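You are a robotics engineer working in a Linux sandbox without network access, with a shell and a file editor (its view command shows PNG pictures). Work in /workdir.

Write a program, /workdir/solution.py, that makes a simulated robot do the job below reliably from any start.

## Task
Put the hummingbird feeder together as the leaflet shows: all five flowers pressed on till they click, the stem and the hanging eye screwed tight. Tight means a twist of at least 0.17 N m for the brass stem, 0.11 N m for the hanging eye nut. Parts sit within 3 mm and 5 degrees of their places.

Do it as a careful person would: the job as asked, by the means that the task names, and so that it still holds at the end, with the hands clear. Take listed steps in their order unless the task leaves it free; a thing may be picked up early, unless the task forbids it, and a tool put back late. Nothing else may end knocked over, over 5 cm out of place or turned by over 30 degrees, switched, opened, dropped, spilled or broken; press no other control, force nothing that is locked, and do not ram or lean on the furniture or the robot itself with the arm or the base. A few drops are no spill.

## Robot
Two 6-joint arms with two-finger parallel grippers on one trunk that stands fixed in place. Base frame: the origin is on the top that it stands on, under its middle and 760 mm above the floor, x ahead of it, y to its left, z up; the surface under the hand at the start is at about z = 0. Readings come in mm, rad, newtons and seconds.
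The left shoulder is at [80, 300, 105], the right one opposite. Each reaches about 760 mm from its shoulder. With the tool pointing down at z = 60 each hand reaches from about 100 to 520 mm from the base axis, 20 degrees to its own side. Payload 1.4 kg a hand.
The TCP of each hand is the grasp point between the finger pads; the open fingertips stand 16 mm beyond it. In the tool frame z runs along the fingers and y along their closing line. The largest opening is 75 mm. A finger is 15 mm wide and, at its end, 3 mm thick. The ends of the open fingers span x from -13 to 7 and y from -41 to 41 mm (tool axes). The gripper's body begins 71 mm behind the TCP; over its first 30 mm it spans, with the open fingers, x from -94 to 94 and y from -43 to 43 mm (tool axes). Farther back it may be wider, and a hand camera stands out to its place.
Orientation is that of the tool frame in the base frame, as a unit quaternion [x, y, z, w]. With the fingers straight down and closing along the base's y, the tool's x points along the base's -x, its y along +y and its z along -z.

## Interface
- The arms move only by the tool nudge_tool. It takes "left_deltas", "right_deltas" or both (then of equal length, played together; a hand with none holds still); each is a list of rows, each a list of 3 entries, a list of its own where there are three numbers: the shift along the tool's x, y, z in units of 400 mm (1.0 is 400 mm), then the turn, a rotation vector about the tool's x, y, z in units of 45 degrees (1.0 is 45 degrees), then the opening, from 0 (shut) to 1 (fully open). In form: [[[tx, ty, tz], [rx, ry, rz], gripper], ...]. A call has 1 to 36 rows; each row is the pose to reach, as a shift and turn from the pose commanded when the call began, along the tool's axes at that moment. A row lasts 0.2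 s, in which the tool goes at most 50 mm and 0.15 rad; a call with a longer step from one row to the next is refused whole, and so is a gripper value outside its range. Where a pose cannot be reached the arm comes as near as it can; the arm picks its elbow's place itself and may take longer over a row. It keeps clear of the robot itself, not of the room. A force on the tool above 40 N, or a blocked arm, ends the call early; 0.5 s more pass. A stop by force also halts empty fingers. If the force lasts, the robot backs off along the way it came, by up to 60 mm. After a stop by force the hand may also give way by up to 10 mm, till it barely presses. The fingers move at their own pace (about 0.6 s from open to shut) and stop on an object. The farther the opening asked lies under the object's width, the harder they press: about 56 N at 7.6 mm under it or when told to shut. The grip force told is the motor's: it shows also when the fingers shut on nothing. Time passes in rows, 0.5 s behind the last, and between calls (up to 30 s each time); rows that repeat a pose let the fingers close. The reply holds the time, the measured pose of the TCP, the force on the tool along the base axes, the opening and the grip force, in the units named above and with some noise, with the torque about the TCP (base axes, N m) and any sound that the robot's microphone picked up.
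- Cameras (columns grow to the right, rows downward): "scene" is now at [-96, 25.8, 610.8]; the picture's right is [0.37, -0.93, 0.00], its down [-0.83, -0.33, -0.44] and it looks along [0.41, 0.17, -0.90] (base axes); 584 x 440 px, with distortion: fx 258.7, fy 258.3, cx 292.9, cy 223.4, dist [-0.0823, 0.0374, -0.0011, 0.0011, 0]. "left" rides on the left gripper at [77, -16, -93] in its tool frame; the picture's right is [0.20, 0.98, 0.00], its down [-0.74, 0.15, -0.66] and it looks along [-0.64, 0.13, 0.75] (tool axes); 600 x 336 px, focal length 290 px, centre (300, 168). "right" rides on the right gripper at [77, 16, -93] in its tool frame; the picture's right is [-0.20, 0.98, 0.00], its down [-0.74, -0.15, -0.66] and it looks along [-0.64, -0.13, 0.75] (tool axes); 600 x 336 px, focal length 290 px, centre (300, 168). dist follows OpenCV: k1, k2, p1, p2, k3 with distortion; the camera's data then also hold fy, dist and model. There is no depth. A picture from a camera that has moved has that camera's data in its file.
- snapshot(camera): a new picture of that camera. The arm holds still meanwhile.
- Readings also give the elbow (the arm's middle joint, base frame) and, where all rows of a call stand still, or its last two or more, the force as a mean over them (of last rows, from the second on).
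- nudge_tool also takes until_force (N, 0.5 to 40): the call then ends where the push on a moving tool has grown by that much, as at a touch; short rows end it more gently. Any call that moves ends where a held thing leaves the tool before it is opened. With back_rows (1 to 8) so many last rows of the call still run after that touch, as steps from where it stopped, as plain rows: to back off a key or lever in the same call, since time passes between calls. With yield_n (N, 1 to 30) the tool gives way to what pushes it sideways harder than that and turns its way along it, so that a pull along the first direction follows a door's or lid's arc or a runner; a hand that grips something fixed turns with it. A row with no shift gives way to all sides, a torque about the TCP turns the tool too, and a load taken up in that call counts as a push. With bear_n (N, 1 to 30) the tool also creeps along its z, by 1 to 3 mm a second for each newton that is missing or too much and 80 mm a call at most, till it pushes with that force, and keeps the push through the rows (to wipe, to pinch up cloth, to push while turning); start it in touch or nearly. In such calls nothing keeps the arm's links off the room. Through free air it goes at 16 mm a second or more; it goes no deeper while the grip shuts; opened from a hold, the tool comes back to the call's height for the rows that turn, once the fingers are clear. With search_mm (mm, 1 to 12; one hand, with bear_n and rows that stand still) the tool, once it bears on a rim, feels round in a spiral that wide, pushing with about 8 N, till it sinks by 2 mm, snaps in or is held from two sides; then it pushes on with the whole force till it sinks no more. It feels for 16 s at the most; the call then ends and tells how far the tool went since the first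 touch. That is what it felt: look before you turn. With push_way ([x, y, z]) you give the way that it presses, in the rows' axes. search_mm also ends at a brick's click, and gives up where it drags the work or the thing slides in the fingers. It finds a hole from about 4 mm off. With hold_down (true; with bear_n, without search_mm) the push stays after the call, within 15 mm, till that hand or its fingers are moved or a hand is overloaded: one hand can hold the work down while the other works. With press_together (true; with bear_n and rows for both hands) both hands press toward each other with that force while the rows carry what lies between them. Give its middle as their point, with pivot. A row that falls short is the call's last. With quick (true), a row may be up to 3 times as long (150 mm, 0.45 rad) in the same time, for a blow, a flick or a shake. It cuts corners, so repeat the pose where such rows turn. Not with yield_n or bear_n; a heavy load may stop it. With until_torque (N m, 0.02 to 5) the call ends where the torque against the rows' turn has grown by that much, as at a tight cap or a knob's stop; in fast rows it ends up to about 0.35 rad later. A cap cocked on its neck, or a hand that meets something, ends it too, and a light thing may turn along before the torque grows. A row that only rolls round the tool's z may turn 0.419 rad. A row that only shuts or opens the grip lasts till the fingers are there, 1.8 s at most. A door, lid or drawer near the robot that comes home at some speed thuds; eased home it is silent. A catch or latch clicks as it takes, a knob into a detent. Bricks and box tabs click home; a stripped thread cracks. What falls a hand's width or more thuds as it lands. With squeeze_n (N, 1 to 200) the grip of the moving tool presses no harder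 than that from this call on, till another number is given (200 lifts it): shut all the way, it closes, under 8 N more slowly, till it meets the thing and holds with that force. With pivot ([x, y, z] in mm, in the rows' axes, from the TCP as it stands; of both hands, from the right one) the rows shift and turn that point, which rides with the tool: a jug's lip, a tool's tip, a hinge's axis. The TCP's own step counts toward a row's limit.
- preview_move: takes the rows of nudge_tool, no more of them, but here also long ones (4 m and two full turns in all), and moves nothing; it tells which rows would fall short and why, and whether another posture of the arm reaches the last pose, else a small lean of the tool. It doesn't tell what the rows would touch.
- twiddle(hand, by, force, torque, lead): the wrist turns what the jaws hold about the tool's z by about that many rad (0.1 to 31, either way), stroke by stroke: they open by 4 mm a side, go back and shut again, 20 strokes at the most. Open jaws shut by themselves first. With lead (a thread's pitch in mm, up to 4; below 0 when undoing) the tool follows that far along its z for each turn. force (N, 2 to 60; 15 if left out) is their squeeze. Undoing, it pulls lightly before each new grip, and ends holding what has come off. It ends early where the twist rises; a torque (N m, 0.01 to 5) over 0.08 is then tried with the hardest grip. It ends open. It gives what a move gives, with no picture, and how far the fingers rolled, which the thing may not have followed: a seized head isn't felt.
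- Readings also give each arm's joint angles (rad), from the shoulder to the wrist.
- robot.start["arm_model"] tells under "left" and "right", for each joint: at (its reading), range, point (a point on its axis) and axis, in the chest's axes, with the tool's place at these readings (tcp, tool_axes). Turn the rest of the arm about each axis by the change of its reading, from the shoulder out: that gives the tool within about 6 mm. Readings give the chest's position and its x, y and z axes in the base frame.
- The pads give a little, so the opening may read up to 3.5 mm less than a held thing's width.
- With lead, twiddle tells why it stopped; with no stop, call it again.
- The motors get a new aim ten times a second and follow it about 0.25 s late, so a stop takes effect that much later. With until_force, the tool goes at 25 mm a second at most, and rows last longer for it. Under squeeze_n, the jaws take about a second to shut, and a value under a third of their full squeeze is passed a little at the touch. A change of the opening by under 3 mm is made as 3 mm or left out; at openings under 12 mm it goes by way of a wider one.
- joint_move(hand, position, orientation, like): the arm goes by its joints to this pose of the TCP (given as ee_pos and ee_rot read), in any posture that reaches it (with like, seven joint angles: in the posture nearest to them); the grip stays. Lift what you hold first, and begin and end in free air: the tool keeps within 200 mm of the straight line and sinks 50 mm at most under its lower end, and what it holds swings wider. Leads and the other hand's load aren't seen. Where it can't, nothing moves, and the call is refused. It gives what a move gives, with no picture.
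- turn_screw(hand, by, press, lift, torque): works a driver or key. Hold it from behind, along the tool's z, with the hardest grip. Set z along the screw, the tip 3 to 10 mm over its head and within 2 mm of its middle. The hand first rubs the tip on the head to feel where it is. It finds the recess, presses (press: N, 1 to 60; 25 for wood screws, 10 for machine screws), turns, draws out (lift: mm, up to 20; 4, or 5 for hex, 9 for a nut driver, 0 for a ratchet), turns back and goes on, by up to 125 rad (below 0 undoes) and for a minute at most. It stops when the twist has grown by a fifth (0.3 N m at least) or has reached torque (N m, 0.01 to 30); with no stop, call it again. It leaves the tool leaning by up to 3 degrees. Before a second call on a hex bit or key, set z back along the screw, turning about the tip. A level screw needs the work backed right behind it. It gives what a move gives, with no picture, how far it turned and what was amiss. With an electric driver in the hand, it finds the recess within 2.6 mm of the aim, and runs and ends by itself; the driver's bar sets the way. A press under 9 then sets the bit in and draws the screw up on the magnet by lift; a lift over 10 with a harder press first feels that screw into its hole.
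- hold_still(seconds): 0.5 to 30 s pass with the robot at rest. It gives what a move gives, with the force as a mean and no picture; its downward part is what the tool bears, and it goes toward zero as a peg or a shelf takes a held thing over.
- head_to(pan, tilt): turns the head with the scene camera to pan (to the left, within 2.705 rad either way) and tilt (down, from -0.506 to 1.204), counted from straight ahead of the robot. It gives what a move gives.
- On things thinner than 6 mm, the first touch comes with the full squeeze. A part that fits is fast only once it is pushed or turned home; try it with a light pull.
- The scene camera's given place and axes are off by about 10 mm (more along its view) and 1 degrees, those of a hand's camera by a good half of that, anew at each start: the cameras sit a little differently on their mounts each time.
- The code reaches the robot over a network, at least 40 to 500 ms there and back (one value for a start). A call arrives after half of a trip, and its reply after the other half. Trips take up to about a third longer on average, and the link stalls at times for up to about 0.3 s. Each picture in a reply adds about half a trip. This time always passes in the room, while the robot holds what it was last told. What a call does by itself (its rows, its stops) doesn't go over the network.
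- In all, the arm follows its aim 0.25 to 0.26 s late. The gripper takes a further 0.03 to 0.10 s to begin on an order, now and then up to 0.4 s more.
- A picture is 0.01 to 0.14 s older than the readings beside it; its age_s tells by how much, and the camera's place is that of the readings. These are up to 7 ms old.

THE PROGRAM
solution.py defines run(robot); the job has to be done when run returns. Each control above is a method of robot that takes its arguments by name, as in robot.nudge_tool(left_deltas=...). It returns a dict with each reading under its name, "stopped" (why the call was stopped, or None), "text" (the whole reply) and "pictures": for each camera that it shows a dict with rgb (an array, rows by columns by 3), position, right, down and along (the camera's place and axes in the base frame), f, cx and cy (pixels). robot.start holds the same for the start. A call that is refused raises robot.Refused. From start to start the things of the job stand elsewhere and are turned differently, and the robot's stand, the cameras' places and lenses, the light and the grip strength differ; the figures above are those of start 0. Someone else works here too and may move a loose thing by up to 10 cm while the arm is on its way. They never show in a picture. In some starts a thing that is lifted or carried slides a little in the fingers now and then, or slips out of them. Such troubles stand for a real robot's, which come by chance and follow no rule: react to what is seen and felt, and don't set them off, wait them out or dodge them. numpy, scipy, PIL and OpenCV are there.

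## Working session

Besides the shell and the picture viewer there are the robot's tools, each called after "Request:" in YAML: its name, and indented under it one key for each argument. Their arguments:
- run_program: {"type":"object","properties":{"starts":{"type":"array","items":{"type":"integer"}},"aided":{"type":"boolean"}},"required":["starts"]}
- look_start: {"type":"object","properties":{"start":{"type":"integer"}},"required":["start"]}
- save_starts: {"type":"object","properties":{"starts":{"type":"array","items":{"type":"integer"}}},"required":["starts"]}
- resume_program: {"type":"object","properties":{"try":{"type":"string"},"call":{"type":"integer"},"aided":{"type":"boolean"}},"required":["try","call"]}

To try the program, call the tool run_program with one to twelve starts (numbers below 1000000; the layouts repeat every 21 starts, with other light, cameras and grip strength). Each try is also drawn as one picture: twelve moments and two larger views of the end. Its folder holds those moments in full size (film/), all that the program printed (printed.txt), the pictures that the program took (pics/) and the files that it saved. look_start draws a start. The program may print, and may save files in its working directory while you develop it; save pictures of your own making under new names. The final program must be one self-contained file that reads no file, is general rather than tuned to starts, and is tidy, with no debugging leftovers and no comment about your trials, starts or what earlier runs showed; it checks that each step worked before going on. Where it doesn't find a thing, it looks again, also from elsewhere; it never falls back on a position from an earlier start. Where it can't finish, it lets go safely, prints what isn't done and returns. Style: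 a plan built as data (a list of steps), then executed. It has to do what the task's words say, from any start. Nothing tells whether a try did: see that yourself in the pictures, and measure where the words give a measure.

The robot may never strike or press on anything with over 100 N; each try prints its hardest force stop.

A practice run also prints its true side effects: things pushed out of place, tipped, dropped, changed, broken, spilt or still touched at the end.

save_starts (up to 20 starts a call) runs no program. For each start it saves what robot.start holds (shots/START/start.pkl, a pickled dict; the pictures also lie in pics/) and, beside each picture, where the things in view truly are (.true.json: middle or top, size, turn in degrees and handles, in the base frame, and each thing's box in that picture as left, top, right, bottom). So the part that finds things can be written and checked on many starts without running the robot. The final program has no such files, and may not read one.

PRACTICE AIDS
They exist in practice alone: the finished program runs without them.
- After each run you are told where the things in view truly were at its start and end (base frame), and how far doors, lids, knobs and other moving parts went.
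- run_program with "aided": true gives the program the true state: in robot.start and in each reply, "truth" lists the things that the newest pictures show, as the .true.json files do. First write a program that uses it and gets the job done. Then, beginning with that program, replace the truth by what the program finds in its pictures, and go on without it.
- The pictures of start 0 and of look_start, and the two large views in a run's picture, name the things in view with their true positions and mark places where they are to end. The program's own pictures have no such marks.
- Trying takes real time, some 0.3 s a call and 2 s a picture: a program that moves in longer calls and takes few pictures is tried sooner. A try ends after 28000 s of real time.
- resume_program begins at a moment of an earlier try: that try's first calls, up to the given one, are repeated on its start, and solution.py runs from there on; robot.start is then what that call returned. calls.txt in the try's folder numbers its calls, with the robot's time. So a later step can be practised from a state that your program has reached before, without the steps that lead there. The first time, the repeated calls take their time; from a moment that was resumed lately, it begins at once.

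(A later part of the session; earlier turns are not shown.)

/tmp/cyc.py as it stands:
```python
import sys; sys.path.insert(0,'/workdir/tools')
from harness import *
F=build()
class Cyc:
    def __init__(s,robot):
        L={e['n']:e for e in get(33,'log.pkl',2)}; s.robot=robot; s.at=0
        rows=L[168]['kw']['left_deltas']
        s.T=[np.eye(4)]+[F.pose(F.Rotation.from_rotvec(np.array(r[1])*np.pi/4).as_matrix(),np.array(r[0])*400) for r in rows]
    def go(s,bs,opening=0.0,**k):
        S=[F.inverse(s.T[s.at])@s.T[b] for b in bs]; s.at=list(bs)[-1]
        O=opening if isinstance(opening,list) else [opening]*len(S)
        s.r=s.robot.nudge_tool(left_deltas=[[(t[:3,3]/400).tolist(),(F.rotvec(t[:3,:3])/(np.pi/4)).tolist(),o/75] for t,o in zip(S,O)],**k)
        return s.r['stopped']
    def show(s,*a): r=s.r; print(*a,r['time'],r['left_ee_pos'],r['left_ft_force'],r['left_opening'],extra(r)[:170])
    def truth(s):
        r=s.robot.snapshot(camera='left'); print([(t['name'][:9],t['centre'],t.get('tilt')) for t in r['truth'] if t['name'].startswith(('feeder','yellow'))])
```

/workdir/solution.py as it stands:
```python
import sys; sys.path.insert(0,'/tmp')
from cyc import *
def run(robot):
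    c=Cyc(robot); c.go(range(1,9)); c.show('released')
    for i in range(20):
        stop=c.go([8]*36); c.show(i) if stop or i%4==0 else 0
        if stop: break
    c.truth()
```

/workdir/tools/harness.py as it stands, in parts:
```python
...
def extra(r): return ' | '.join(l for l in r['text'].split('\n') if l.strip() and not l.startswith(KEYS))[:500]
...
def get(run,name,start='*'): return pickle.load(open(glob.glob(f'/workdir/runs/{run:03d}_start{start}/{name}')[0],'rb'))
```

```bash
cd /workdir; cat src/h_watch.py; cat tools/mock.py; cat /tmp/m74.py; cat tools/harness.py; cat /tmp/stub.py; cat tools/make.py
```

```text
# ---------------------------------------------------------------- keeping track of the feeder and the parts

# Where the hand looks at the table from: the TCP, the azimuth, the tilt and the lean.
SURVEY = [((230, 320, 150), -60, 20, 10), ((290, 430, 150), -80, -10, 10), ((260, 380, 150), 80, 5, -20),
          ((260, 410, 150), 150, -10, 0), ((290, 370, 150), 90, 20, -20), ((340, 220, 150), 70, -5, -10),
          ((270, 120, 150), 20, -5, -10), ((270, -50, 160), 30, 5, -20), ((190, -100, 160), -70, 20, 0),
          ((230, 30, 150), -60, 10, 0), ((230, 180, 150), -70, 0, 10), ((310, 160, 150), -130, -10, 10),
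          ((250, -40, 150), -110, 20, 0), ((250, -60, 150), -140, 5, 10)]
WORK_SPOTS = np.array([[190, -25, 0], [185, -50, 0], [180, -75, 0], [175, -100, 0]], float)
COVER_FOOT, COVER_TOP, FLOWER_FOOT = 28.0, 39.5, 40.0
SPIGOTS = circle(SPIGOT_RING, 5)
STUD, ROD_END = lathe((58, 3.7), (69, 3.7)), lathe((145, 2.8), (155.6, 2.8))


class Watch(Bench):
    """Finds things and looks the feeder over. The feeder's parts are listed from the basin upward."""

    def __init__(self, robot):
        super().__init__(robot)
        self.calibrated, self.tours, self.cover_spot = False, 0, None

    def tour(self):
        """Pictures of the whole table, from other places each time."""
        shift = 22 * heading(137 * self.tours) * bool(self.tours)
        self.tours += 1
        self.arm.opening, views = FULL_OPENING, []
        gauge = self.gauge()
        for position, *angles in SURVEY:
            q = self.arm.joints_for(pose(hand_rotation(*angles), position + shift))
            raised = [] if q is None else [q - lift * SHOULDER for lift in LIFTS[:6]]
            q = next((q for q in raised if gauge.room(self.arm.pose_at(q), TALLEST_LOOSE) > MARGIN + 8), None)
            if q is not None:
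                self.travel(q, TALLEST_LOOSE, settle=not self.calibrated)
                views.append(self.arm.look())
        return views

    def survey(self, views):
        """Finds the loose parts anew, looking again while some are missing. It adds to the views given."""
        wanted = Counter({name: kind.count for name, kind in KINDS.items()}) - census(self.feeder)
        for _ in range(3 if wanted else 0):
            views = views[-16:] + self.tour()
            self.calibrated = self.calibrated or calibrate(self.arm, views) >= 12
            for floors in ((3,), (3, 22, COVER_TOP)) if self.calibrated else ():
                self.loose = find(views, wanted, self.feeder, floors)
                if census(self.loose) == wanted:
                    return self.ground()
        return self.ground()

    def ground(self):
        """Notes where the parts were first seen, and sets those near the table's height on it or on the tray."""
        small = np.array([thing.core() for thing in self.loose if thing.kind not in ("basin", "cover")])
        if self.tray is None and len(small):
            self.tray = (small.min(0) + small.max(0)) / 2
        for thing in self.loose:
            height = foot(thing.kind, thing.pose)
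            if height < 11:
                on_tray = self.tray is not None and np.abs(thing.core() - self.tray)[:2].max() < TRAY_HALF
                thing.pose = shifted(thing.pose, (TRAY_FLOOR * on_tray - height) * UP)
            if thing.kind == "cover" and self.cover_spot is None:
                self.cover_spot = thing.pose[:3, 3] * [1, 1, 0]

    def spare_spots(self, kind):
        """Where a part may be put aside: in the tray if it is small, where the cover lay, or where the work is."""
        spots = [] if self.cover_spot is None else [self.cover_spot, *(self.cover_spot + circle(55, 6))]
        if self.tray is not None and kind not in ("basin", "cover"):
            grid = [np.r_[self.tray[:2] + offset, TRAY_FLOOR] for offset in product((0, -38, 38), repeat=2)]
            return grid + spots
        return spots + list(WORK_SPOTS)

    def shift_feeder(self, motion):
        for thing in self.feeder:
            thing.pose = motion @ thing.pose

    def add_to_feeder(self, thing):
        self.feeder = sorted(self.feeder + [thing], key=lambda t: t.pose[2, 3])

    def feeder_shape(self):
        if len(self.feeder) == 1:
            return SHAPES["basin"]
        stub = {"cover": STUD, "flower": STUD, "cup": ROD_END}.get(self.feeder[-1].kind)
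        layers = [] if stub is None else [("yellow", [stub])]
        for colour, things in groupby(self.feeder[:0:-1], lambda t: t.kind != "flower" and KINDS[t.kind].colour):
            layers.append((colour, [piece for t in things for piece in t.pieces(inverse(self.feeder[0].pose))]))
        return Shape(layers, 72, {"dot": SPIGOTS + (COVER_FOOT + SPIGOT_Z) * UP,
                                  "eye": SPIGOTS + (FLOWER_FOOT + EYE_Z) * UP})

    def ports(self):
        """The flowers on the feeder, by the numbers of their spigots."""
        frame = inverse(self.feeder[0].pose)
        return {round(bearing(carry(frame, t.core())) / 72) % 5: t for t in self.feeder if t.kind == "flower"}

    def sight_feeder(self, view, point):
        """Measures where a point of the feeder is as seen from here. Tells whether the feeder was seen."""
        shape, before = self.feeder_shape(), self.feeder[0].pose
        screens = self.held.pieces(view.tool()) if self.held else []
        t, _ = slide([view], shape, before, 14, screens=screens)
        spread = [3, 3, 3, 0.15, 0.15, 5] if shape.period else [3, 3, 0 if self.held else 2, 0, 0, 0]
        found = fit(view, shape, t, spread, point, screens=screens)
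        if found.support < 0.4 or abs(found.pose[2, 3]) > 10:
            return False
        upright = righted(found.pose) @ found.pose
        upright = shifted(upright, carry(found.pose, point) - carry(upright, point))
        taken = self.ports()
        turn = max(range(5), key=lambda k: sum(((i + k) % 5 in taken) == (sort == "eye") for sort, i in found.marks))
        self.shift_feeder(upright @ pose(spin(UP, -72 * turn)) @ inverse(before))
        return True

    def find_feeder(self):
        """Looks for the cover's red disc round its last place. Gives the pictures, or none if it is not found."""
        cover, views = self.feeder[1], []
        last = cover.core()
        for turns in ((0, 45), (-45, 0), (70, -70), (25, -25)):
            outward = self.arm.outward(cover.core())
            views += [self.look_at(cover.core(), outward + turn, 20, 330, berth=90) for turn in turns]
            near = [lump for lump in lumps(views, ["red", "yellow"], last[2]) if np.linalg.norm(lump[0] - last) < 170]
            middle, radius = max(near, key=lambda lump: lump[1], default=(last, 0))
            if radius > 45:
                self.shift_feeder(pose(position=(middle - cover.core()) * [1, 1, 0]))
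            if any(self.sight_feeder(view, COVER_TOP * UP) for view in views[::-1]):
                return views
        return []

    def look_at_feeder(self, thing, turn=0):
        """Takes a picture of a part of the feeder and gives it, if it shows the feeder."""
        middle = thing.points().mean(0)
        view = self.look_at(middle, self.arm.outward(middle) + turn, 12, 190)
        return view if self.sight_feeder(view, carry(inverse(self.feeder[0].pose), middle)) else None

    def checklist(self):
        """What is looked for on the feeder: its topmost part and a flower on each spigot."""
        top, ports = [t for t in self.feeder if t.kind != "flower"][-1], self.ports()
        spots = SPIGOTS + FLOWER_FOOT * UP if len(self.feeder) > 1 else []
        return [top] + [ports.get(i) or Thing("flower", self.feeder[0].pose @ pose(position=spot), work=1)
                        for i, spot in enumerate(spots)]

    def at_its_height(self, view, thing):
        if thing in self.feeder[:2]:
            return True
        shape = SHAPES[thing.kind]
        turns = [thing.pose @ pose(spin(UP, turn)) for turn in (range(0, 180, 20) if shape.period else [0])]
        found = max((fit(view, shape, t, [0.1, 0.1, 2, 0, 0, 20 * bool(shape.period)]) for t in turns),
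                    key=lambda f: f.support)
        return found.support > 0.4 and abs(found.pose[2, 3] - thing.pose[2, 3]) < 3

    def inspect(self):
        """Looks the feeder over. What two pictures show to be otherwise than thought is noted as a trouble."""
        doubts, seated, misses = dict.fromkeys(range(len(self.checklist())), 0), False, 0
        for turn in (0, 50, -50, 20, 80, -80, -20):
            unsettled = [i for i, doubt in doubts.items() if 0 <= doubt < 2] or [0] * (not seated and doubts[0] < 0)
            if not unsettled or misses == 2:
                break
            view = self.look_at_feeder(self.checklist()[unsettled[0]], turn)
            if view is None:
                misses += 1
                continue
            seated = seated or self.at_its_height(view, self.checklist()[0])
            for i, thing in enumerate(self.checklist()):
                there = thing in self.feeder[:2] or presence(view, thing, [t for t in self.feeder if t is not thing])
                if there is not None:
                    doubts[i] += -1 if there == (thing in self.feeder) else 1
        if misses == 2:
            raise Trouble("the feeder is not where it was")
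        things, remarks = self.checklist(), []
        for thing in (things[i] for i, doubt in doubts.items() if doubt > 0):
            remarks.append(f"a {thing.kind} is {'missing' if thing in self.feeder else 'on unexpectedly'}")
            (self.feeder.remove if thing in self.feeder else self.add_to_feeder)(thing)
        if not seated and things[0] in self.feeder:
            things[0].fast = False
            remarks.append(f"the {things[0].kind} is not seen at its height")
        if remarks:
            raise Trouble(", ".join(remarks))
"""kinematic dry run: no pictures, perfect arm"""
import sys; sys.path.insert(0,'/workdir/tools')
from harness import *
F=build(); globals().update({k:v for k,v in F.__dict__.items() if not k.startswith('__')})
class Rb:
    class Refused(Exception): pass
    start=pickle.load(open('/workdir/shots/7/start.pkl','rb'))
class M: path=[]; rows=0; calls=0; width=75; job=None; ext=[]
def play(s,postures,**o):
    q=s.aim; M.rows+=len(postures); M.calls+=1
    g=M.job.gauge()
    for p in postures:
        assert s.leeway(p)>-0.02,('limit',p)
        c=carry(s.pose_at(p),g.corners); c=c[c[:,2]<130]
        if len(c): M.ext.append(np.r_[c.min(0),c.max(0)])
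    s.reply=dict(s.reply); a=np.array(s.reply['left_joint angles']); a[JOINTS]=q; s.reply['left_joint angles']=a; s.reply['left_ee_pos']=s.forward(q)[:3,3]
    return False
Arm.play=play
def grip(s,o,**k):
    s.opening=min(o,75); s.reply=dict(s.reply); s.reply['left_opening']=s.opening; M.calls+=1; return s.opening
Arm.grip=grip
def close_on(s,t): s.arm.grip(t.width()); s.arm.opening=0
Bench.close_on=close_on
class V:
    def __init__(s,a): s.t=a.where(); s.e=a.error; s.hidden=paint(hand_pieces(a.width()),Camera(np.eye(4),a.error))>0
    def tool(s): return s.t
    def camera(s): return Camera(s.t,s.e)
    solid={'red':np.ones(SIZE,bool),'yellow':np.ones(SIZE,bool)}
def look(a):
    a.reply=dict(a.reply); a.reply['left_opening']=a.opening or a.width(); M.calls+=1; return V(a)
Arm.look=look
F.refine=lambda v,k,t,r: Fit(t,1)
Bench.sight_held=lambda s,v:None
Watch.sight_feeder=lambda s,v,p:True
Watch.at_its_height=lambda s,v,t:True
Job.astray=lambda s,st:s.arm.move(shifted(s.arm.where(),5*UP)) or False
_p=F.presence
F.presence=lambda v,t,o: None if _p(v,t,o) is None else t in M.job.feeder
def mk(kind,x,y,z=4,lean=0,yaw=0):
    t=pose(spin(UP,yaw)@spin([0,1,0],lean)); th=Thing(kind,t,upturned=lean==180); th.pose=shifted(t,np.array([x,y,0])-th.core()*[1,1,0]+(z-foot(kind,t))*UP); return th
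def layout(tx=340,stem=(0,0),nut=(0,0)):
    j=Job(Rb); M.job=j; j.arm.reply=dict(j.arm.reply); j.calibrated=True
    j.loose=[mk('basin',tx-10,-110,0),mk('cover',tx-25,430,0),mk('cup',tx+60,240),mk('stem',tx+60,142 if not stem[0] else 142,4,*stem),mk('nut',tx-10,140,4,*nut)]+[mk('flower',tx+x,y) for x,y in((-72,262),(-12,262),(-72,201),(-12,201),(-70,139))]
    j.ground(); j.free_hand(); j.in_doubt=False; return j
def fake_screw(j,th,st):
    tilt=180-lean_of(j.arm.where()); a=[j.farthest_turn(th.grip()+3*UP,tilt,s)-j.arm.outward(th.grip()) for s in(1,-1)]
    print('   sweep',np.round(a),'tilt %.0f'%tilt,end=' '); ax=th.grip(); o=j.arm.outward(ax)
    j.arm.move(*arc(j.arm.pose_at(j.arm.aim),o+a[1],ax),push=10); j.regrip(th,holding(ax,o+a[0],tilt))
for s in PLAN:
    if s.turns: s.finish=fake_screw
    if s.kind=='flower': s.finish=Job.rest
if __name__=='__main__':
    for tx,move in eval(sys.argv[1]):
        j=layout(tx); print('==',tx,move); M.ext=[]
        while j.steps_left():
            st=j.steps_left()[0]; M.rows=M.calls=0; t0=time.time()
            try:
                j.do(st)
                if st.kind=='cover' and move: j.shift_feeder(pose(position=(*move,0)))
                if st.kind in('cover','stem','cup','nut'):
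                    j.in_doubt=True; F.lumps=lambda *a:[]; j.find_feeder(); j.inspect(); j.tour(); j.in_doubt=False
            except Trouble as e: print('TROUBLE',st.text,e); print([f.name for f in traceback.extract_tb(e.__traceback__)]); break
            if st.kind!='flower': print(st.kind,'rows',M.rows,'calls',M.calls,'cpu %.1f'%(time.time()-t0))
        j.withdraw(); E=np.array(M.ext); print('extent',E[:,:3].min(0),E[:,3:].max(0))
import sys; sys.path.insert(0,'/workdir/tools')
from mock import *
def desc(j,t):
    f=t[:3,2]; az=azimuth_of(t); return 'az%+.0f t%+.0f'%(wrap(az-j.arm.outward(t[:3,3])),np.degrees(np.arctan2(f@heading(az),-f[2])))
_pick=Bench.pick
def pick(s,th,tool): print('pick',th.kind,desc(s,tool),tool[:3,3]); _pick(s,th,tool)
Bench.pick=pick
_f=Arm.follow
def follow(s,P,*a,**k):
    print('  follow',len(P),'minleeway %.2f'%min(s.leeway(q) for q in P),'end q',P[-1],s.pose_at(P[-1])[:3,3]); M.P=P; return _f(s,P,*a,**k)
Arm.follow=follow
_pd=Job.put_down
def pd(s,*a):
    h=s.held; r=_pd(s,*a); t=s.arm.where(); print(' put l%.0f %s'%(lean_of(t@h.pose),r.core()[:2].round().astype(int)),desc(s,t)); return r
Job.put_down=pd
j=layout(240); dx,dy=-12,0
j.tray=np.array([222,191,14.]); 
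th=mk('stem',0,0,4,92,64); th.pose=shifted(th.pose,(np.array([294+dx,163+dy,0])-carry(th.pose,48.8*UP))*[1,1,0])
j.loose=[th,mk('cup',300+dx,237),mk('nut',230+dx,140)]
j.feeder=[mk('basin',183,-41,0),mk('cover',183,-41,28)]+[mk('flower',183+p[0],-41+p[1],40) for p in SPIGOTS]
j.fetch('stem',(12,18))
"""dev harness: logging robot + loader of the concatenated sources"""
import sys,glob,pickle,types,time,traceback,numpy as np
np.set_printoptions(suppress=True,linewidth=200,precision=2)
def source(upto='z'):
    return '\n\n\n'.join(open(f).read().strip() for f in sorted(glob.glob('/workdir/src/[a-z]_*.py')) if f.split('/')[-1][0]<=upto)+'\n'
def build():
    m=types.ModuleType('feeder'); sys.modules['feeder']=m
    for f in sorted(glob.glob('/workdir/src/[a-z]_*.py')): exec(compile(open(f).read(),f,'exec'),m.__dict__)
    return m
KEYS=('time:','left_','right_','chest','head pan','left joints allow','right joints allow','truth')
def extra(r): return ' | '.join(l for l in r['text'].split('\n') if l.strip() and not l.startswith(KEYS))[:500]
class Logged:
    def __init__(s,robot): s._r=robot; s.start=robot.start; s.Refused=robot.Refused; s.log=[]; s.n=0; s.last=robot.start
    def __getstate__(s): return {'n':s.n}
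    def __getattr__(s,name):
        if name.startswith('_'): raise AttributeError(name)
        def call(**kw):
            s.n+=1
            r=getattr(s._r,name)(**kw); s.last=r
            s.log.append(dict(n=s.n,name=name,kw=kw,r={k:v for k,v in r.items() if k!='pictures'})); return r
        return call
def dump(name,obj): pickle.dump(obj,open(name,'wb'))
def get(run,name,start='*'): return pickle.load(open(glob.glob(f'/workdir/runs/{run:03d}_start{start}/{name}')[0],'rb'))
import sys; sys.path.insert(0,'/workdir/tools')
from devrun import run
import sys,re,ast; sys.path.insert(0,'/workdir/tools')
from harness import source
s=source(); open('/workdir/solution.py','w').write(s); t=ast.parse(s)
for i,l in enumerate(s.split('\n'),1):
    if len(l)>120: print('long',i,len(l),l.strip()[:90])
names=set()
for n in ast.walk(t):
    if isinstance(n,(ast.FunctionDef,ast.ClassDef)): names.add(n.name)
    if isinstance(n,ast.Name) and isinstance(n.ctx,ast.Store): names.add(n.id)
    if isinstance(n,ast.alias): names.add(n.asname or n.name)
    if isinstance(n,ast.arg): names.add(n.arg)
    if isinstance(n,ast.Attribute) and isinstance(n.ctx,ast.Store): names.add(n.attr)
print('unused',[n for n in names if len(re.findall(r'\b'+n+r'\b',s))<2], len(s.split('\n')),'lines')
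```

```bash
cd /workdir; ls -t runs | head -8; ls runs/$(ls -t runs | head -1); for d in $(ls -t runs | head -3); do echo == $d; tail -n 12 runs/$d/printed.txt | cut -c1-260; done; python3 tools/make.py; cmp solution.py old/solution_047.py && echo same
```

```text
051_start2
050_start2
049_start2
048_start74
047_start51
047_start65
047_start48
047_start52
calls.txt
film
film.png
pics
printed.txt
solution.py
== 051_start2
released 416.3 [200.5, -62.4, 65.4] [0.7, -0.3, 1.1] 30.8 
0 424.4 [200.4, -62.3, 65.3] [1.1, -0.2, 2.2] 30.8 
4 456.6 [200.2, -62.4, 65.3] [1.4, -0.4, 1.5] 30.8 
8 488.9 [200.1, -62.4, 65.2] [0.6, -0.3, 1.6] 30.8 
12 521.1 [200.3, -62.5, 65.2] [0.2, 0.1, 0.4] 30.8 
16 553.4 [200.2, -62.7, 65.2] [0.0, 1.2, 0.6] 30.8 
[('feeder ba', [188.0, -15.0, 35.0], 0), ('feeder co', [187.0, -15.0, 43.0], 0), ('yellow fl', [147.0, -47.0, 49.0], 0), ('yellow fl', [205.0, -63.0, 49.0], 0), ('yellow fl', [328.0, 201.0, 13.0], 0), ('yellow t-', [102.0, -579.0, 38.0], None)]
== 050_start2
42 [201.7, -61.5, 64.9] [-1.5, 2.5, -0.8] 30.8 
49 [201.7, -61.6, 64.8] [-1.5, 2.7, -0.4] 30.8 
51 [193.4, -77.2, 84.8] [-0.8, -0.4, 2.9] 48.6 heard: pop | stops so far: 1, the hardest at 174 N | stopped in row 8 (left hand): the force on the tool passed its limit at 174 N (the readings are from after the stop); the commanded pose is now the measured one
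Traceback (most recent call last):
  File "solution.py", line 16, in run
    r=robot.snapshot(camera='left'); print([(t['name'],t['centre'],t['tilt']) for t in r['truth'] if t['name'].startswith(('feeder','yellow'))])
                                                                   ~^^^^^^^^
KeyError: 'tilt'
== 049_start2
[199.6, -62.0, 62.8] [0.7, 0.6, 20.0] 413.9
[([-4.7, -0.3, -6.5], [0.1, -1.4, -0.0]), ([-9.3, -0.6, -13.2], [0.2, -2.8, -0.0]), ([-13.7, -0.9, -20.1], [0.3, -4.2, -0.0]), ([-18.0, -1.2, -27.0], [0.4, -5.7, -0.0]), ([-22.1, -1.5, -34.1], [0.5, -7.1, -0.0]), ([-26.1, -1.8, -41.4], [0.6, -8.5, -0.0]), ([-2
[200.5, -62.4, 65.4] [0.7, -0.3, 1.1] 416.3 
[('feeder basin', [188.0, -15.0, 35.0], 0), ('feeder cover', [188.0, -15.0, 43.0], 0), ('yellow flower port', [268.0, 262.0, 13.0], 0), ('yellow flower port', [148.0, -47.0, 49.0], 0), ('yellow flower port', [206.0, -62.0, 49.0], 1), ('yellow flower port', [32
unused ['run'] 1834 lines
same
```

```bash
cd /workdir; cat > /tmp/q.py <<'E'
import sys; sys.path.insert(0,'/workdir/tools')
from harness import *
L={e['n']:e for e in get(33,'log.pkl',2)}
for n in range(158,172):
    e=L[n]; r=e['r']; kw=e['kw']
    rows=kw.get('left_deltas',[])
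    print(n,e['name'],len(rows),{k:v for k,v in kw.items() if k!='left_deltas'},r['time'],r['left_ee_pos'],r['left_ft_force'],r['left_opening'],r['left_grip_force'],extra(r)[:150])
print(np.array([np.r_[np.array(r[0])*400,np.array(r[1])*45,r[2]] for r in L[168]['kw']['left_deltas']]))
E
python3 /tmp/q.py; grep -n "squeeze" src/e_shapes.py src/f_find.py | head; grep -n "Kind(" src/*.py
```

```text
158 nudge_tool 3 {} 400.9 [200.2, -61.5, 76.8] [-1.7, 5.8, -1.6] 31.1 27.5 
159 nudge_tool 2 {} 402.2 [200.6, -59.2, 75.1] [-0.5, 2.0, -0.2] 31.1 26.6 
160 nudge_tool 2 {} 403.4 [200.5, -61.2, 76.9] [-2.0, 5.3, -1.3] 31.1 27.1 
161 nudge_tool 8 {} 405.9 [200.3, -62.3, 67.5] [0.4, -0.2, 1.1] 31.1 27.5 
162 nudge_tool 3 {} 407.4 [200.1, -62.3, 66.4] [0.9, -0.9, 4.7] 31.1 27.2 
src/f_find.py:16:    squeeze: float
src/f_find.py:21:    "basin": Kind(1, "red", core=14, radius=11.5, leans=(0,), holds=((27, 23.4),), squeeze=30),
src/f_find.py:22:    "cover": Kind(1, "red", core=8, radius=79, leans=(0,), holds=((22, 28.6),), squeeze=30),
src/f_find.py:23:    "flower": Kind(5, "yellow", core=10, radius=13, leans=(0, 66, 180), holds=((15.3, 31), (3, 20.5)), squeeze=30),
src/f_find.py:24:    "stem": Kind(1, "yellow", core=8, radius=11, leans=(0, 92), holds=((57.5, 21),), squeeze=200),
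src/f_find.py:25:    "cup": Kind(1, "red", core=14, radius=20, leans=(0, 90, 180), holds=((19, 44.8), (12, 44.8)), squeeze=15),
src/f_find.py:26:    "nut": Kind(1, "yellow", core=7, radius=11, leans=(0, 90, 109), holds=((9, 22.8),), squeeze=30, sway=0),
src/f_find.py:21:    "basin": Kind(1, "red", core=14, radius=11.5, leans=(0,), holds=((27, 23.4),), squeeze=30),
src/f_find.py:22:    "cover": Kind(1, "red", core=8, radius=79, leans=(0,), holds=((22, 28.6),), squeeze=30),
src/f_find.py:23:    "flower": Kind(5, "yellow", core=10, radius=13, leans=(0, 66, 180), holds=((15.3, 31), (3, 20.5)), squeeze=30),
src/f_find.py:24:    "stem": Kind(1, "yellow", core=8, radius=11, leans=(0, 92), holds=((57.5, 21),), squeeze=200),
src/f_find.py:25:    "cup": Kind(1, "red", core=14, radius=20, leans=(0, 90, 180), holds=((19, 44.8), (12, 44.8)), squeeze=15),
src/f_find.py:26:    "nut": Kind(1, "yellow", core=7, radius=11, leans=(0, 90, 109), holds=((9, 22.8),), squeeze=30, sway=0),Traceback (most recent call last):
  File "/tmp/q.py", line 7, in <module>
    print(n,e['name'],len(rows),{k:v for k,v in kw.items() if k!='left_deltas'},r['time'],r['left_ee_pos'],r['left_ft_force'],r['left_opening'],r['left_grip_force'],extra(r)[:150])
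                                                                                ~^^^^^^^^
KeyError: 'time'
```

```bash
cd /workdir; cat runs/050_start2/solution.py; cat runs/050_start2/printed.txt | head -12 | cut -c1-200; cat > /tmp/q.py <<'E'
import sys; sys.path.insert(0,'/workdir/tools')
from harness import *
L={e['n']:e for e in get(33,'log.pkl',2)}
for n in range(163,172):
    e=L[n]; r=e['r']; kw=e['kw']
    if 'time' not in r: continue
    rows=kw.get('left_deltas',[])
    print(n,e['name'],len(rows),{k:v for k,v in kw.items() if k!='left_deltas'},r['time'],r['left_ee_pos'],r['left_ft_force'],r['left_opening'],r['left_grip_force'],extra(r)[:150])
print(np.array([np.r_[np.array(r[0])*400,np.array(r[1])*45,r[2]] for r in L[168]['kw']['left_deltas']]))
E
python3 /tmp/q.py
```

```text
import sys; sys.path.insert(0,'/workdir/tools')
from harness import *
F=build()
def run(robot):
    L={e['n']:e for e in get(33,'log.pkl',2)}
    rows=L[168]['kw']['left_deltas']
    T=[np.eye(4)]+[F.pose(F.Rotation.from_rotvec(np.array(r[1])*np.pi/4).as_matrix(),np.array(r[0])*400) for r in rows]
    def go(a,bs):
        S=[F.inverse(T[a])@T[b] for b in bs]
        return robot.nudge_tool(left_deltas=[[(s[:3,3]/400).tolist(),(F.rotvec(s[:3,:3])/(np.pi/4)).tolist(),0.0] for s in S])
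    for i in range(70):
        r=go(0,range(1,9)); print(i,r['left_ee_pos'],r['left_ft_force'],r['left_opening'],extra(r)) if i%7==0 or r['stopped'] else 0
        if r['stopped']: break
        r=go(8,range(6,-1,-1))
        if r['stopped']: print('pressing',i,extra(r)); break
    r=robot.snapshot(camera='left'); print([(t['name'],t['centre'],t['tilt']) for t in r['truth'] if t['name'].startswith(('feeder','yellow'))])
0 [200.5, -62.4, 65.4] [0.7, -0.3, 1.1] 30.8 
7 [200.8, -62.3, 65.1] [-0.9, 2.3, 0.2] 30.8 
14 [200.7, -62.2, 65.0] [-0.8, 1.4, 0.9] 30.8 
21 [201.2, -61.9, 64.9] [0.6, 2.0, -0.5] 30.8 
28 [201.0, -62.0, 64.9] [-0.4, 1.2, 0.4] 30.8 
35 [200.6, -61.9, 64.9] [0.5, -0.2, 0.5] 30.8 
42 [201.7, -61.5, 64.9] [-1.5, 2.5, -0.8] 30.8 
49 [201.7, -61.6, 64.8] [-1.5, 2.7, -0.4] 30.8 
51 [193.4, -77.2, 84.8] [-0.8, -0.4, 2.9] 48.6 heard: pop | stops so far: 1, the hardest at 174 N | stopped in row 8 (left hand): the force on the tool passed its limit at 174 N (the readings are from
Traceback (most recent call last):
164 nudge_tool 3 {} 409.5 [199.8, -62.4, 65.5] [-0.8, 2.5, 8.2] 31.1 27.5 
165 nudge_tool 3 {} 410.9 [200.2, -61.9, 64.9] [1.0, -0.8, 13.2] 31.1 27.0 
166 nudge_tool 3 {} 412.4 [199.8, -62.2, 64.4] [0.1, 1.0, 16.7] 31.1 26.9 
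167 nudge_tool 3 {} 413.9 [199.5, -62.1, 62.7] [0.3, 1.4, 19.2] 30.8 27.4 heard: snap
168 nudge_tool 8 {} 416.6 [207.0, -65.5, 72.3] [1.0, 1.0, 0.9] 30.8 26.5 stops so far: 1, the hardest at 57 N | stopped in row 8 (left hand): the force on the tool passed its limit at 57 N (the readings are from after the s
169 nudge_tool 2 {} 417.9 [206.9, -65.5, 72.1] [0.3, 0.5, -0.1] 30.8 26.4 stops so far: 1, the hardest at 57 N
170 nudge_tool 3 {} 419.6 [206.8, -65.5, 72.0] [0.7, 0.7, 0.7] 44.8 0.1 stops so far: 1, the hardest at 57 N
171 nudge_tool 8 {} 422.0 [207.7, -61.0, 128.9] [-2.0, 4.8, -2.0] 44.8 0.0 stops so far: 1, the hardest at 57 N
[[ -4.7   -0.31  -6.54   0.1   -1.42  -0.01   0.  ]
 [ -9.26  -0.61 -13.23   0.2   -2.83  -0.02   0.  ]
 [-13.69  -0.91 -20.06   0.3   -4.25  -0.03   0.  ]
 [-17.97  -1.2  -27.03   0.39  -5.66  -0.04   0.  ]
 [-22.11  -1.48 -34.14   0.49  -7.08  -0.04   0.  ]
 [-26.09  -1.76 -41.38   0.59  -8.49  -0.05   0.  ]
 [-28.66  -1.95 -46.29   0.66  -9.43  -0.05   0.  ]
 [-28.66  -1.95 -46.29   0.66  -9.43  -0.05   0.  ]]
```

```bash
cd /workdir; cat > solution.py <<'E'
import sys; sys.path.insert(0,'/tmp')
from cyc import *
def run(robot):
    c=Cyc(robot); t0=time.time()
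    for i in range(220):
        for name,a,k in (('ease',(range(1,6),0.0),{}),('open',([6,7,8],45.),{}),('shut',([8,8],0.0),{'squeeze_n':30}),('press',(range(6,-1,-1),0.0),{})):
            stop=c.go(*a,**k)
            if stop or i in (0,1) or i%30==0 and name in('ease','open'): c.show(i,name)
            if stop: break
        if stop or time.time()-t0>1500: break
    print('cycles',i,time.time()-t0)
    c.truth()
E
```

```text
(no output)
```

Request:
resume_program:
  try: "033_start2"
  call: 167
  aided: true

```text
start 2: the program ran to its end; ended at 854 s after 233 calls; force stops 0; side effects: hf flower2 is still touched; picture: runs/052_start2/film.png
truly, at the start (base frame, mm): feeder basin middle [336.0, -116.0, 35.0], turned 100.0 degrees; feeder cover middle [293.0, 447.0, 15.0], turned 165.0 degrees; ant moat cup middle [394.0, 275.0, 18.0], turned -64.0 degrees; yellow flower port middle [268.0, 262.0, 13.0], turned 0.0 degrees; yellow flower port middle [268.0, 201.0, 13.0], turned 0.0 degrees; yellow flower port middle [268.0, 140.0, 13.0], turned 0.0 degrees; yellow flower port middle [322.0, 275.0, 13.0], turned 50.0 degrees; yellow flower port middle [328.0, 201.0, 13.0], turned 0.0 degrees; brass stem middle [395.0, 172.0, 15.0], turned -120.0 degrees; hanging eye nut middle [401.0, 115.0, 16.0], turned -96.0 degrees; cup of rice middle [340.0, -330.0, 26.0], turned 0.0 degrees; tray of feeder parts middle [340.0, 202.0, 8.0], turned -90.0 degrees; cream jug middle [500.0, -420.0, 73.0], turned -160.0 degrees; hummingbird feeder leaflet middle [594.0, 208.0, 133.0], turned -88.0 degrees; walnut middle [334.0, -480.0, 23.0], turned 90.0 degrees; nut bowl middle [310.0, -480.0, 21.0], turned 0.0 degrees
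truly, at the end (base frame, mm): feeder basin middle [196.0, -21.0, 35.0], turned 77.0 degrees; feeder cover middle [196.0, -21.0, 43.0], turned 51.0 degrees; yellow flower port middle [153.0, -49.0, 49.0], turned -82.0 degrees; yellow flower port middle [209.0, -70.0, 49.0], turned -14.0 degrees; yellow flower port middle [328.0, 201.0, 13.0], turned 0.0 degrees; cup of rice middle [340.0, -330.0, 26.0], turned 0.0 degrees; cream jug middle [500.0, -420.0, 73.0], turned -160.0 degrees; walnut middle [334.0, -480.0, 23.0], turned 90.0 degrees; nut bowl middle [310.0, -480.0, 21.0], turned 0.0 degrees; juice glass middle [592.0, -120.0, 54.0], turned -90.0 degrees; tray of feeder parts middle [340.0, 202.0, 8.0], turned -90.0 degrees; citrus press middle [593.0, -120.0, 111.0], turned -90.0 degrees; nutcracker middle [385.0, -650.0, 39.0], turned -90.0 degrees; butter churn middle [681.0, -578.0, 127.0], turned -90.0 degrees; yellow t-shirt middle [102.0, -579.0, 38.0], its own corners (two of the hem, then the upper outer ends) [[40.0, -578.0, 7.0], [95.0, -572.0, 6.0], [134.0, -673.0, 6.0], [59.0, -507.0, 6.0]], the middle of its top edge [190.0, -598.0, 7.0], 20% lying open; shallow wicker basket middle [100.0, -582.0, 30.0], turned -90.0 degrees
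0 ease 415.7 [200.5, -61.9, 64.7] [-0.7, 1.5, 3.3] 30.8 
0 open 417.2 [200.6, -62.0, 63.1] [0.9, -0.9, 0.9] 44.8 
0 shut 419.1 [200.3, -62.1, 63.1] [0.3, 0.1, 0.9] 30.8 
0 press 421.3 [200.0, -61.3, 60.6] [0.7, -1.8, 20.3] 30.8 
1 ease 423.2 [200.2, -61.8, 62.3] [-1.0, 2.3, 3.7] 30.8 
1 open 424.7 [202.5, -61.4, 63.3] [1.3, -2.2, 1.2] 44.8 
1 shut 426.6 [201.5, -61.7, 63.2] [-0.6, -1.1, 0.9] 30.8 
1 press 428.9 [200.4, -61.3, 60.4] [1.6, -3.2, 21.5] 30.8 
30 ease 642.7 [200.2, -61.1, 62.7] [2.1, -3.4, 6.4] 30.4 
30 open 644.2 [201.7, -61.0, 63.2] [0.6, -1.7, 1.9] 45.5 
cycles 57 1523.4215967655182
[('feeder ba', [196.0, -21.0, 35.0], 0), ('feeder co', [196.0, -21.0, 43.0], 0), ('yellow fl', [153.0, -49.0, 49.0], 0), ('yellow fl', [209.0, -70.0, 49.0], 0), ('yellow fl', [328.0, 201.0, 13.0], 0), ('yellow t-', [102.0, -579.0, 38.0], None)]
```

```bash
cd /workdir; ls -t runs | head -3; cat solution.py | head -20; nproc; uptime
```

```text
052_start2
051_start2
050_start2
import sys; sys.path.insert(0,'/tmp')
from cyc import *
def run(robot):
    c=Cyc(robot); t0=time.time()
    for i in range(220):
        for name,a,k in (('ease',(range(1,6),0.0),{}),('open',([6,7,8],45.),{}),('shut',([8,8],0.0),{'squeeze_n':30}),('press',(range(6,-1,-1),0.0),{})):
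            stop=c.go(*a,**k)
            if stop or i in (0,1) or i%30==0 and name in('ease','open'): c.show(i,name)
            if stop: break
        if stop or time.time()-t0>1500: break
    print('cycles',i,time.time()-t0)
    c.truth()
2
 03:43:57 up 1 day,  3:35,  0 users,  load average: 0.00, 0.00, 0.00
```

```bash
cd /workdir; cat runs/048_start74/solution.py; cut -c1-700 runs/048_start74/printed.txt | head -30; cat tools/devrun.py; cat tools/ed.py; cat tools/brief.sh; cat runs/047_start74/printed.txt
```

```text
import sys; sys.path.insert(0,'/workdir/tools')
from harness import *
F=build(); globals().update({k:v for k,v in F.__dict__.items() if not k.startswith('__')})
def rows_of(arm,P):
    steps=[inverse(arm.command)@arm.forward(q) for q in P]
    return [[(s[:3,3]/400).tolist(),(rotvec(s[:3,:3])/(np.pi/4)).tolist(),0.3] for s in steps]
def run(robot):
    fold_right_arm(robot); arm=Arm(robot); arm.opening=22
    A=np.array([0.74,-0.23,2.32,1.24,2.07,1.94]); B=np.array([1.31,0.21,2.32,1.38,2.33,-0.62])
    up=A-0.38*SHOULDER
    arm.follow(paced([arm.aim,arm.aim-0.3*SHOULDER,up]))
    for lift in (0,0.1,0.26,0.38):
        P=paced([up,B-lift*SHOULDER,B,np.array([1.31,0.31,2.36,1.25,2.33,-0.62])]); P=P[::-1][::2][::-1]
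        r=robot.preview_move(left_deltas=rows_of(arm,P)); print(lift,len(P),[round(arm.leeway(q),2) for q in P]); print({k:v for k,v in r.items() if k not in('pictures','truth') and not k.startswith(('left','right'))})
0 13 [np.float64(0.15), np.float64(0.28), np.float64(0.27), np.float64(0.26), np.float64(0.24), np.float64(0.09), np.float64(-0.1), np.float64(-0.0), np.float64(0.19), np.float64(0.17), np.float64(0.16), np.float64(0.22), np.float64(0.19)]
{'stopped': None, 'text': "left hand would fall short: row 7, 8, 9, 10, 11, 12, 13 (row 7: the arm would meet the robot's body; short by 2.0 mm and 0.087 rad; another posture of the arm reaches the last pose)"}
0.1 13 [np.float64(0.2), np.float64(0.28), np.float64(0.27), np.float64(0.25), np.float64(0.24), np.float64(-0.04), np.float64(-0.1), np.float64(0.13), np.float64(0.18), np.float64(0.17), np.float64(0.16), np.float64(0.22), np.float64(0.19)]
{'stopped': None, 'text': "left hand would fall short: row 7, 8, 9, 10, 11, 12, 13 (row 7: the arm would meet the robot's body; short by 6.0 mm and 0.262 rad; another posture of the arm reaches the last pose)"}
0.26 14 [np.float64(0.2), np.float64(0.28), np.float64(0.27), np.float64(0.25), np.float64(0.24), np.float64(-0.05), np.float64(-0.12), np.float64(0.1), np.float64(0.18), np.float64(0.17), np.float64(0.16), np.float64(0.16), np.float64(0.22), np.float64(0.19)]
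{'stopped': None, 'text': "left hand would fall short: row 7, 8, 9, 10, 11, 12, 13, 14 (row 7: the arm would meet the robot's body; short by 6.0 mm and 0.244 rad; another posture of the arm reaches the last pose)"}
0.38 15 [np.float64(0.15), np.float64(0.28), np.float64(0.27), np.float64(0.26), np.float64(0.24), np.float64(0.08), np.float64(-0.14), np.float64(-0.05), np.float64(0.19), np.float64(0.17), np.float64(0.16), np.float64(0.16), np.float64(0.16), np.float64(0.22), np.float64(0.19)]
{'stopped': None, 'text': "left hand would fall short: row 7, 8, 9, 10, 11, 12, 13, 14, 15 (row 7: the arm would meet the robot's body; short by 2.0 mm and 0.07 rad; another posture of the arm reaches the last pose)"}
"""runs the sources with logging; solution.py in development only imports this"""
import sys; sys.path.insert(0,'/workdir/tools')
from harness import *
F=build(); globals().update({k:v for k,v in F.__dict__.items() if not k.startswith('__')})
class D: views=[]; R=None; job=None; t0=0; stack=[]; out=None; stop=None
class Enough(Exception): pass
def log(*a):
    print(f'[{D.R.n}]',*a,file=D.out,flush=True)
def tr(v,*names):
    return ' '.join(f"{t['name'].split()[-1]}{[int(a) for a in t['centre']]}t{t['tilt']}y{t['yaw']:.0f}" for n in names for t in (getattr(v,'truth',None) or []) if t['name'].endswith('port' if n=='flower' else n))
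def wrapm(cls,name,after=None,before=None):
    f=getattr(cls,name)
    def g(self,*a,**k):
        D.stack.append(name); pre=before(self,*a,**k) if before else None
        try: r=f(self,*a,**k)
        except (Trouble,D.R.Refused) as e:
            if not getattr(e,'seen',0): e.seen=1; log('TROUBLE',e,'in','>'.join(D.stack),'|',extra(D.R.last)); print(D.R.n,'>'.join(D.stack))
            raise
        finally: D.stack.pop()
        if after: after(self,r,pre,*a,**k)
        return r
    setattr(cls,name,g)
    for s in PLAN:
        if s.finish is f: s.finish=g
        if s.bring is f: s.bring=g
    return g
HEAVY=('ratio','tint','channels','mask','solid','hidden')
def lazy(v,k):
    if k not in HEAVY: raise AttributeError(k)
    v.develop(); return v.__dict__[k]
View.__getattr__=lazy
def onlook(arm,v,pre):
    v.truth=D.R.last.get('truth'); v.n=D.R.n; v.tag='>'.join(D.stack); v.fits=[]; v.error=arm.error.copy(); D.views.append(v)
    for old in D.views[:-3] if 'survey' not in D.stack else D.views[:-34]:
        for k in HEAVY: old.__dict__.pop(k,None)
wrapm(Arm,'look',onlook)
_fit=F.fit
def fit2(view,shape,t,*a,**k):
    r=_fit(view,shape,t,*a,**k)
    if 'survey' not in D.stack or 'sight_feeder' in D.stack:
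        name=next((n for n,s in SHAPES.items() if s is shape),'feeder')
        view.fits.append(dict(name=name,shape=shape if name=='feeder' else None,t=t,a=a,k=k,pose=r.pose,support=r.support,why=D.stack[-1]))
        if D.stack[-1]!='at_its_height' or r.support>0.4:
            log('  fit',D.stack[-1],name,'s%.2f'%r.support,r.pose[:3,3].round(1),'lean %.1f yaw %.0f'%(lean_of(r.pose),bearing(r.pose[:3,0])),'marks',''.join(s[0]+str(i) for s,i in r.marks),'|',tr(view,'basin' if name=='feeder' else name) if name!='flower' else '')
    return r
F.fit=fit2
_pres=F.presence
def pres(view,thing,others):
    r=_pres(view,thing,others); D.pres.append(thing.kind[0]+{None:'?',True:'+',False:'-'}[r]); return r
F.presence=pres; D.pres=[]
_cal=F.calibrate
def cal(arm,views):
    r=_cal(arm,views); log('calibrated',r,arm.error); return r
F.calibrate=cal
def onsend(arm,r,pre,rows,**k):
    e=extra(arm.reply)
    if e and ('heard' in e.lower() or 'sound' in e.lower() or arm.reply['stopped']): log('   text',e[:200])
wrapm(Arm,'send',onsend)
def onhome(arm,r,pre,goal): log('  home miss',(arm.where()-goal)[:3,3],'bias',(r-goal)[:2,3],'calls',D.R.n-pre)
wrapm(Arm,'home_in',onhome,lambda s,g:D.R.n)
def things(j): return '; '.join(f'{t.kind}{t.pose[:3,3].round().astype(int).tolist()}l{lean_of(t.pose):.0f}' for t in j.loose)
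wrapm(Job,'survey',lambda j,r,p,k:log('survey',things(j),'real %.0f'%(time.time()-D.t0)))
def onpick(j,r,p,thing,tool): log('picked',thing.kind,'az %.0f'%wrap(azimuth_of(tool)-j.arm.outward(tool[:3,3])),'tilt %.0f'%(180-lean_of(tool)),'w',j.arm.width(),'grip',j.held.grip().round(1))
wrapm(Job,'pick',onpick)
wrapm(Job,'sight_held',lambda j,r,p,v:log('  held grip',j.held.grip().round(1),'axis',j.held.pose[:3,2].round(3)))
def onlower(j,r,p,step,az,off):
    log('lower',step.kind,'ON' if r else 'MISS','from rest',spin(UP,-az)@j.offset_from(step,step.rest),'dither',(spin(UP,-az)@off)[:2],'F',j.arm.reply['left_ft_force'])
wrapm(Job,'lower')
wrapm(Job,'astray',lambda j,r,p,step:log('seated',step.kind,'ASTRAY'*bool(r),'from rest',j.offset_from(step,step.rest),'F',j.arm.reply['left_ft_force']))
wrapm(Job,'regrip',lambda j,r,p,th,tool:log('  regrip w',j.arm.width(),'miss',(j.arm.where()-tool)[:3,3].round(1),'before: twist %.2f az %.0f work %.0f'%p),lambda j,th,tool:(j.arm.twist(),wrap(azimuth_of(j.arm.where())-j.arm.outward(th.grip())),th.work))
_tw=Arm.twist
def tw(arm):
    r=_tw(arm)
    if D.stack and D.stack[-1]=='tighten': log('  twist %.2f'%r,'M',arm.reply['left_moment'][2],'az %.1f'%azimuth_of(arm.where()))
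    return r
Arm.twist=tw
wrapm(Job,'tighten',lambda j,r,p,*a:log('tighten',r))
for n in ('travel','look_at','stand_up','fetch','align','align_cover','set_on','stand_basin','take_hold','sight_feeder','free_hand','let_go','close_on','at_its_height','look_at_feeder','take_stock','withdraw','tour'): wrapm(Job,n)
wrapm(Job,'find_feeder',lambda j,r,p:log('find_feeder',len(r),j.feeder[0].pose[:3,3]))
wrapm(Job,'put_down',lambda j,r,p,*a:log('put_down',r.kind,r.pose[:3,3],'lean %.0f'%lean_of(r.pose),'tilt %.0f'%(180-lean_of(j.arm.where()))))
wrapm(Job,'inspect',lambda j,r,p:log('inspect',''.join(D.pres),'views',len(D.views)-p),lambda j:D.pres.clear() or len(D.views))
wrapm(Job,'upending',lambda j,r,p,t:log('upending',None if r is None else (r[1],r[0][:3,2])))
for n in ('clip','screw'): wrapm(Job,n,lambda j,r,p,th,st:log('fast',th.kind,'push',j.arm.push,'F',j.arm.reply['left_ft_force']))
def ondo(j,r,p,step):
    log('DONE',step.text,'t',j.arm.reply['time'],'real %.0f'%(time.time()-D.t0),tr(D.views[-1],step.kind,'basin'))
    n=len(PLAN)-len(j.steps_left()); dump(f'job{n}.ck',(j,D.R.n))
    if D.stop and n>=D.stop: raise Enough
wrapm(Job,'do',ondo)
def save_all():
    for v in D.views:
        for k in ('ratio','tint','channels','mask','solid','hidden'): v.__dict__.pop(k,None)
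    dump('views.pkl',D.views); dump('log.pkl',D.R.log)
def run(robot,resume=None,patience=4,stop=None):
    D.R=Logged(robot); D.t0=time.time(); D.out=open('dev.txt','w'); F.PATIENCE=patience; D.stop=stop
    try:
        if resume is None: F.run(D.R)
        else:
            job,D.R.n=get(resume[0],f'job{resume[2]}.ck',resume[1]); job.arm.robot=D.R
            execute(job); job.withdraw(); print('left',[s.text for s in job.steps_left()])
    except Enough: pass
    finally: save_all(); import resource; print('real %.0f s cpu %.0f rss %d MB'%(time.time()-D.t0,time.process_time(),resource.getrusage(0).ru_maxrss/1024))
def sub(f,a,b):
    import glob
    f=glob.glob('/workdir/src/'+f+'*')[0]
    s=open(f).read(); assert s.count(a)==1,(f,a,s.count(a)); open(f,'w').write(s.replace(a,b))
#!/bin/sh
# usage: brief.sh run [start]
for d in /workdir/runs/$(printf %03d $1)_start${2:-*}; do echo "== $d"; grep -v "  fit \|held grip\|home miss\|heard: snap\|  regrip\|^\[[0-9]*\] inspect.* views 1$\|\] picked flower\|\] fast flower" $d/dev.txt | sed 's/port\[.*//; s/stops so far: [^|]*|//' | cut -c1-${W:-125}; done
Trouble: the arm fell short
Trouble: the arm fell short
Trouble: there is no place to put the stem
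Trouble: there is no place to put the stem
Trouble: there is no place to put the stem
Trouble: there is no place to put the stem
Trouble: there is no place to put the stem
Trouble: there is no place to put the stem
Trouble: there is no place to put the stem
Trouble while withdrawing the hand: there is no place to put the stem
Not done: screw the brass stem tight; slide the ant moat cup onto the stem; screw the hanging eye tight
```

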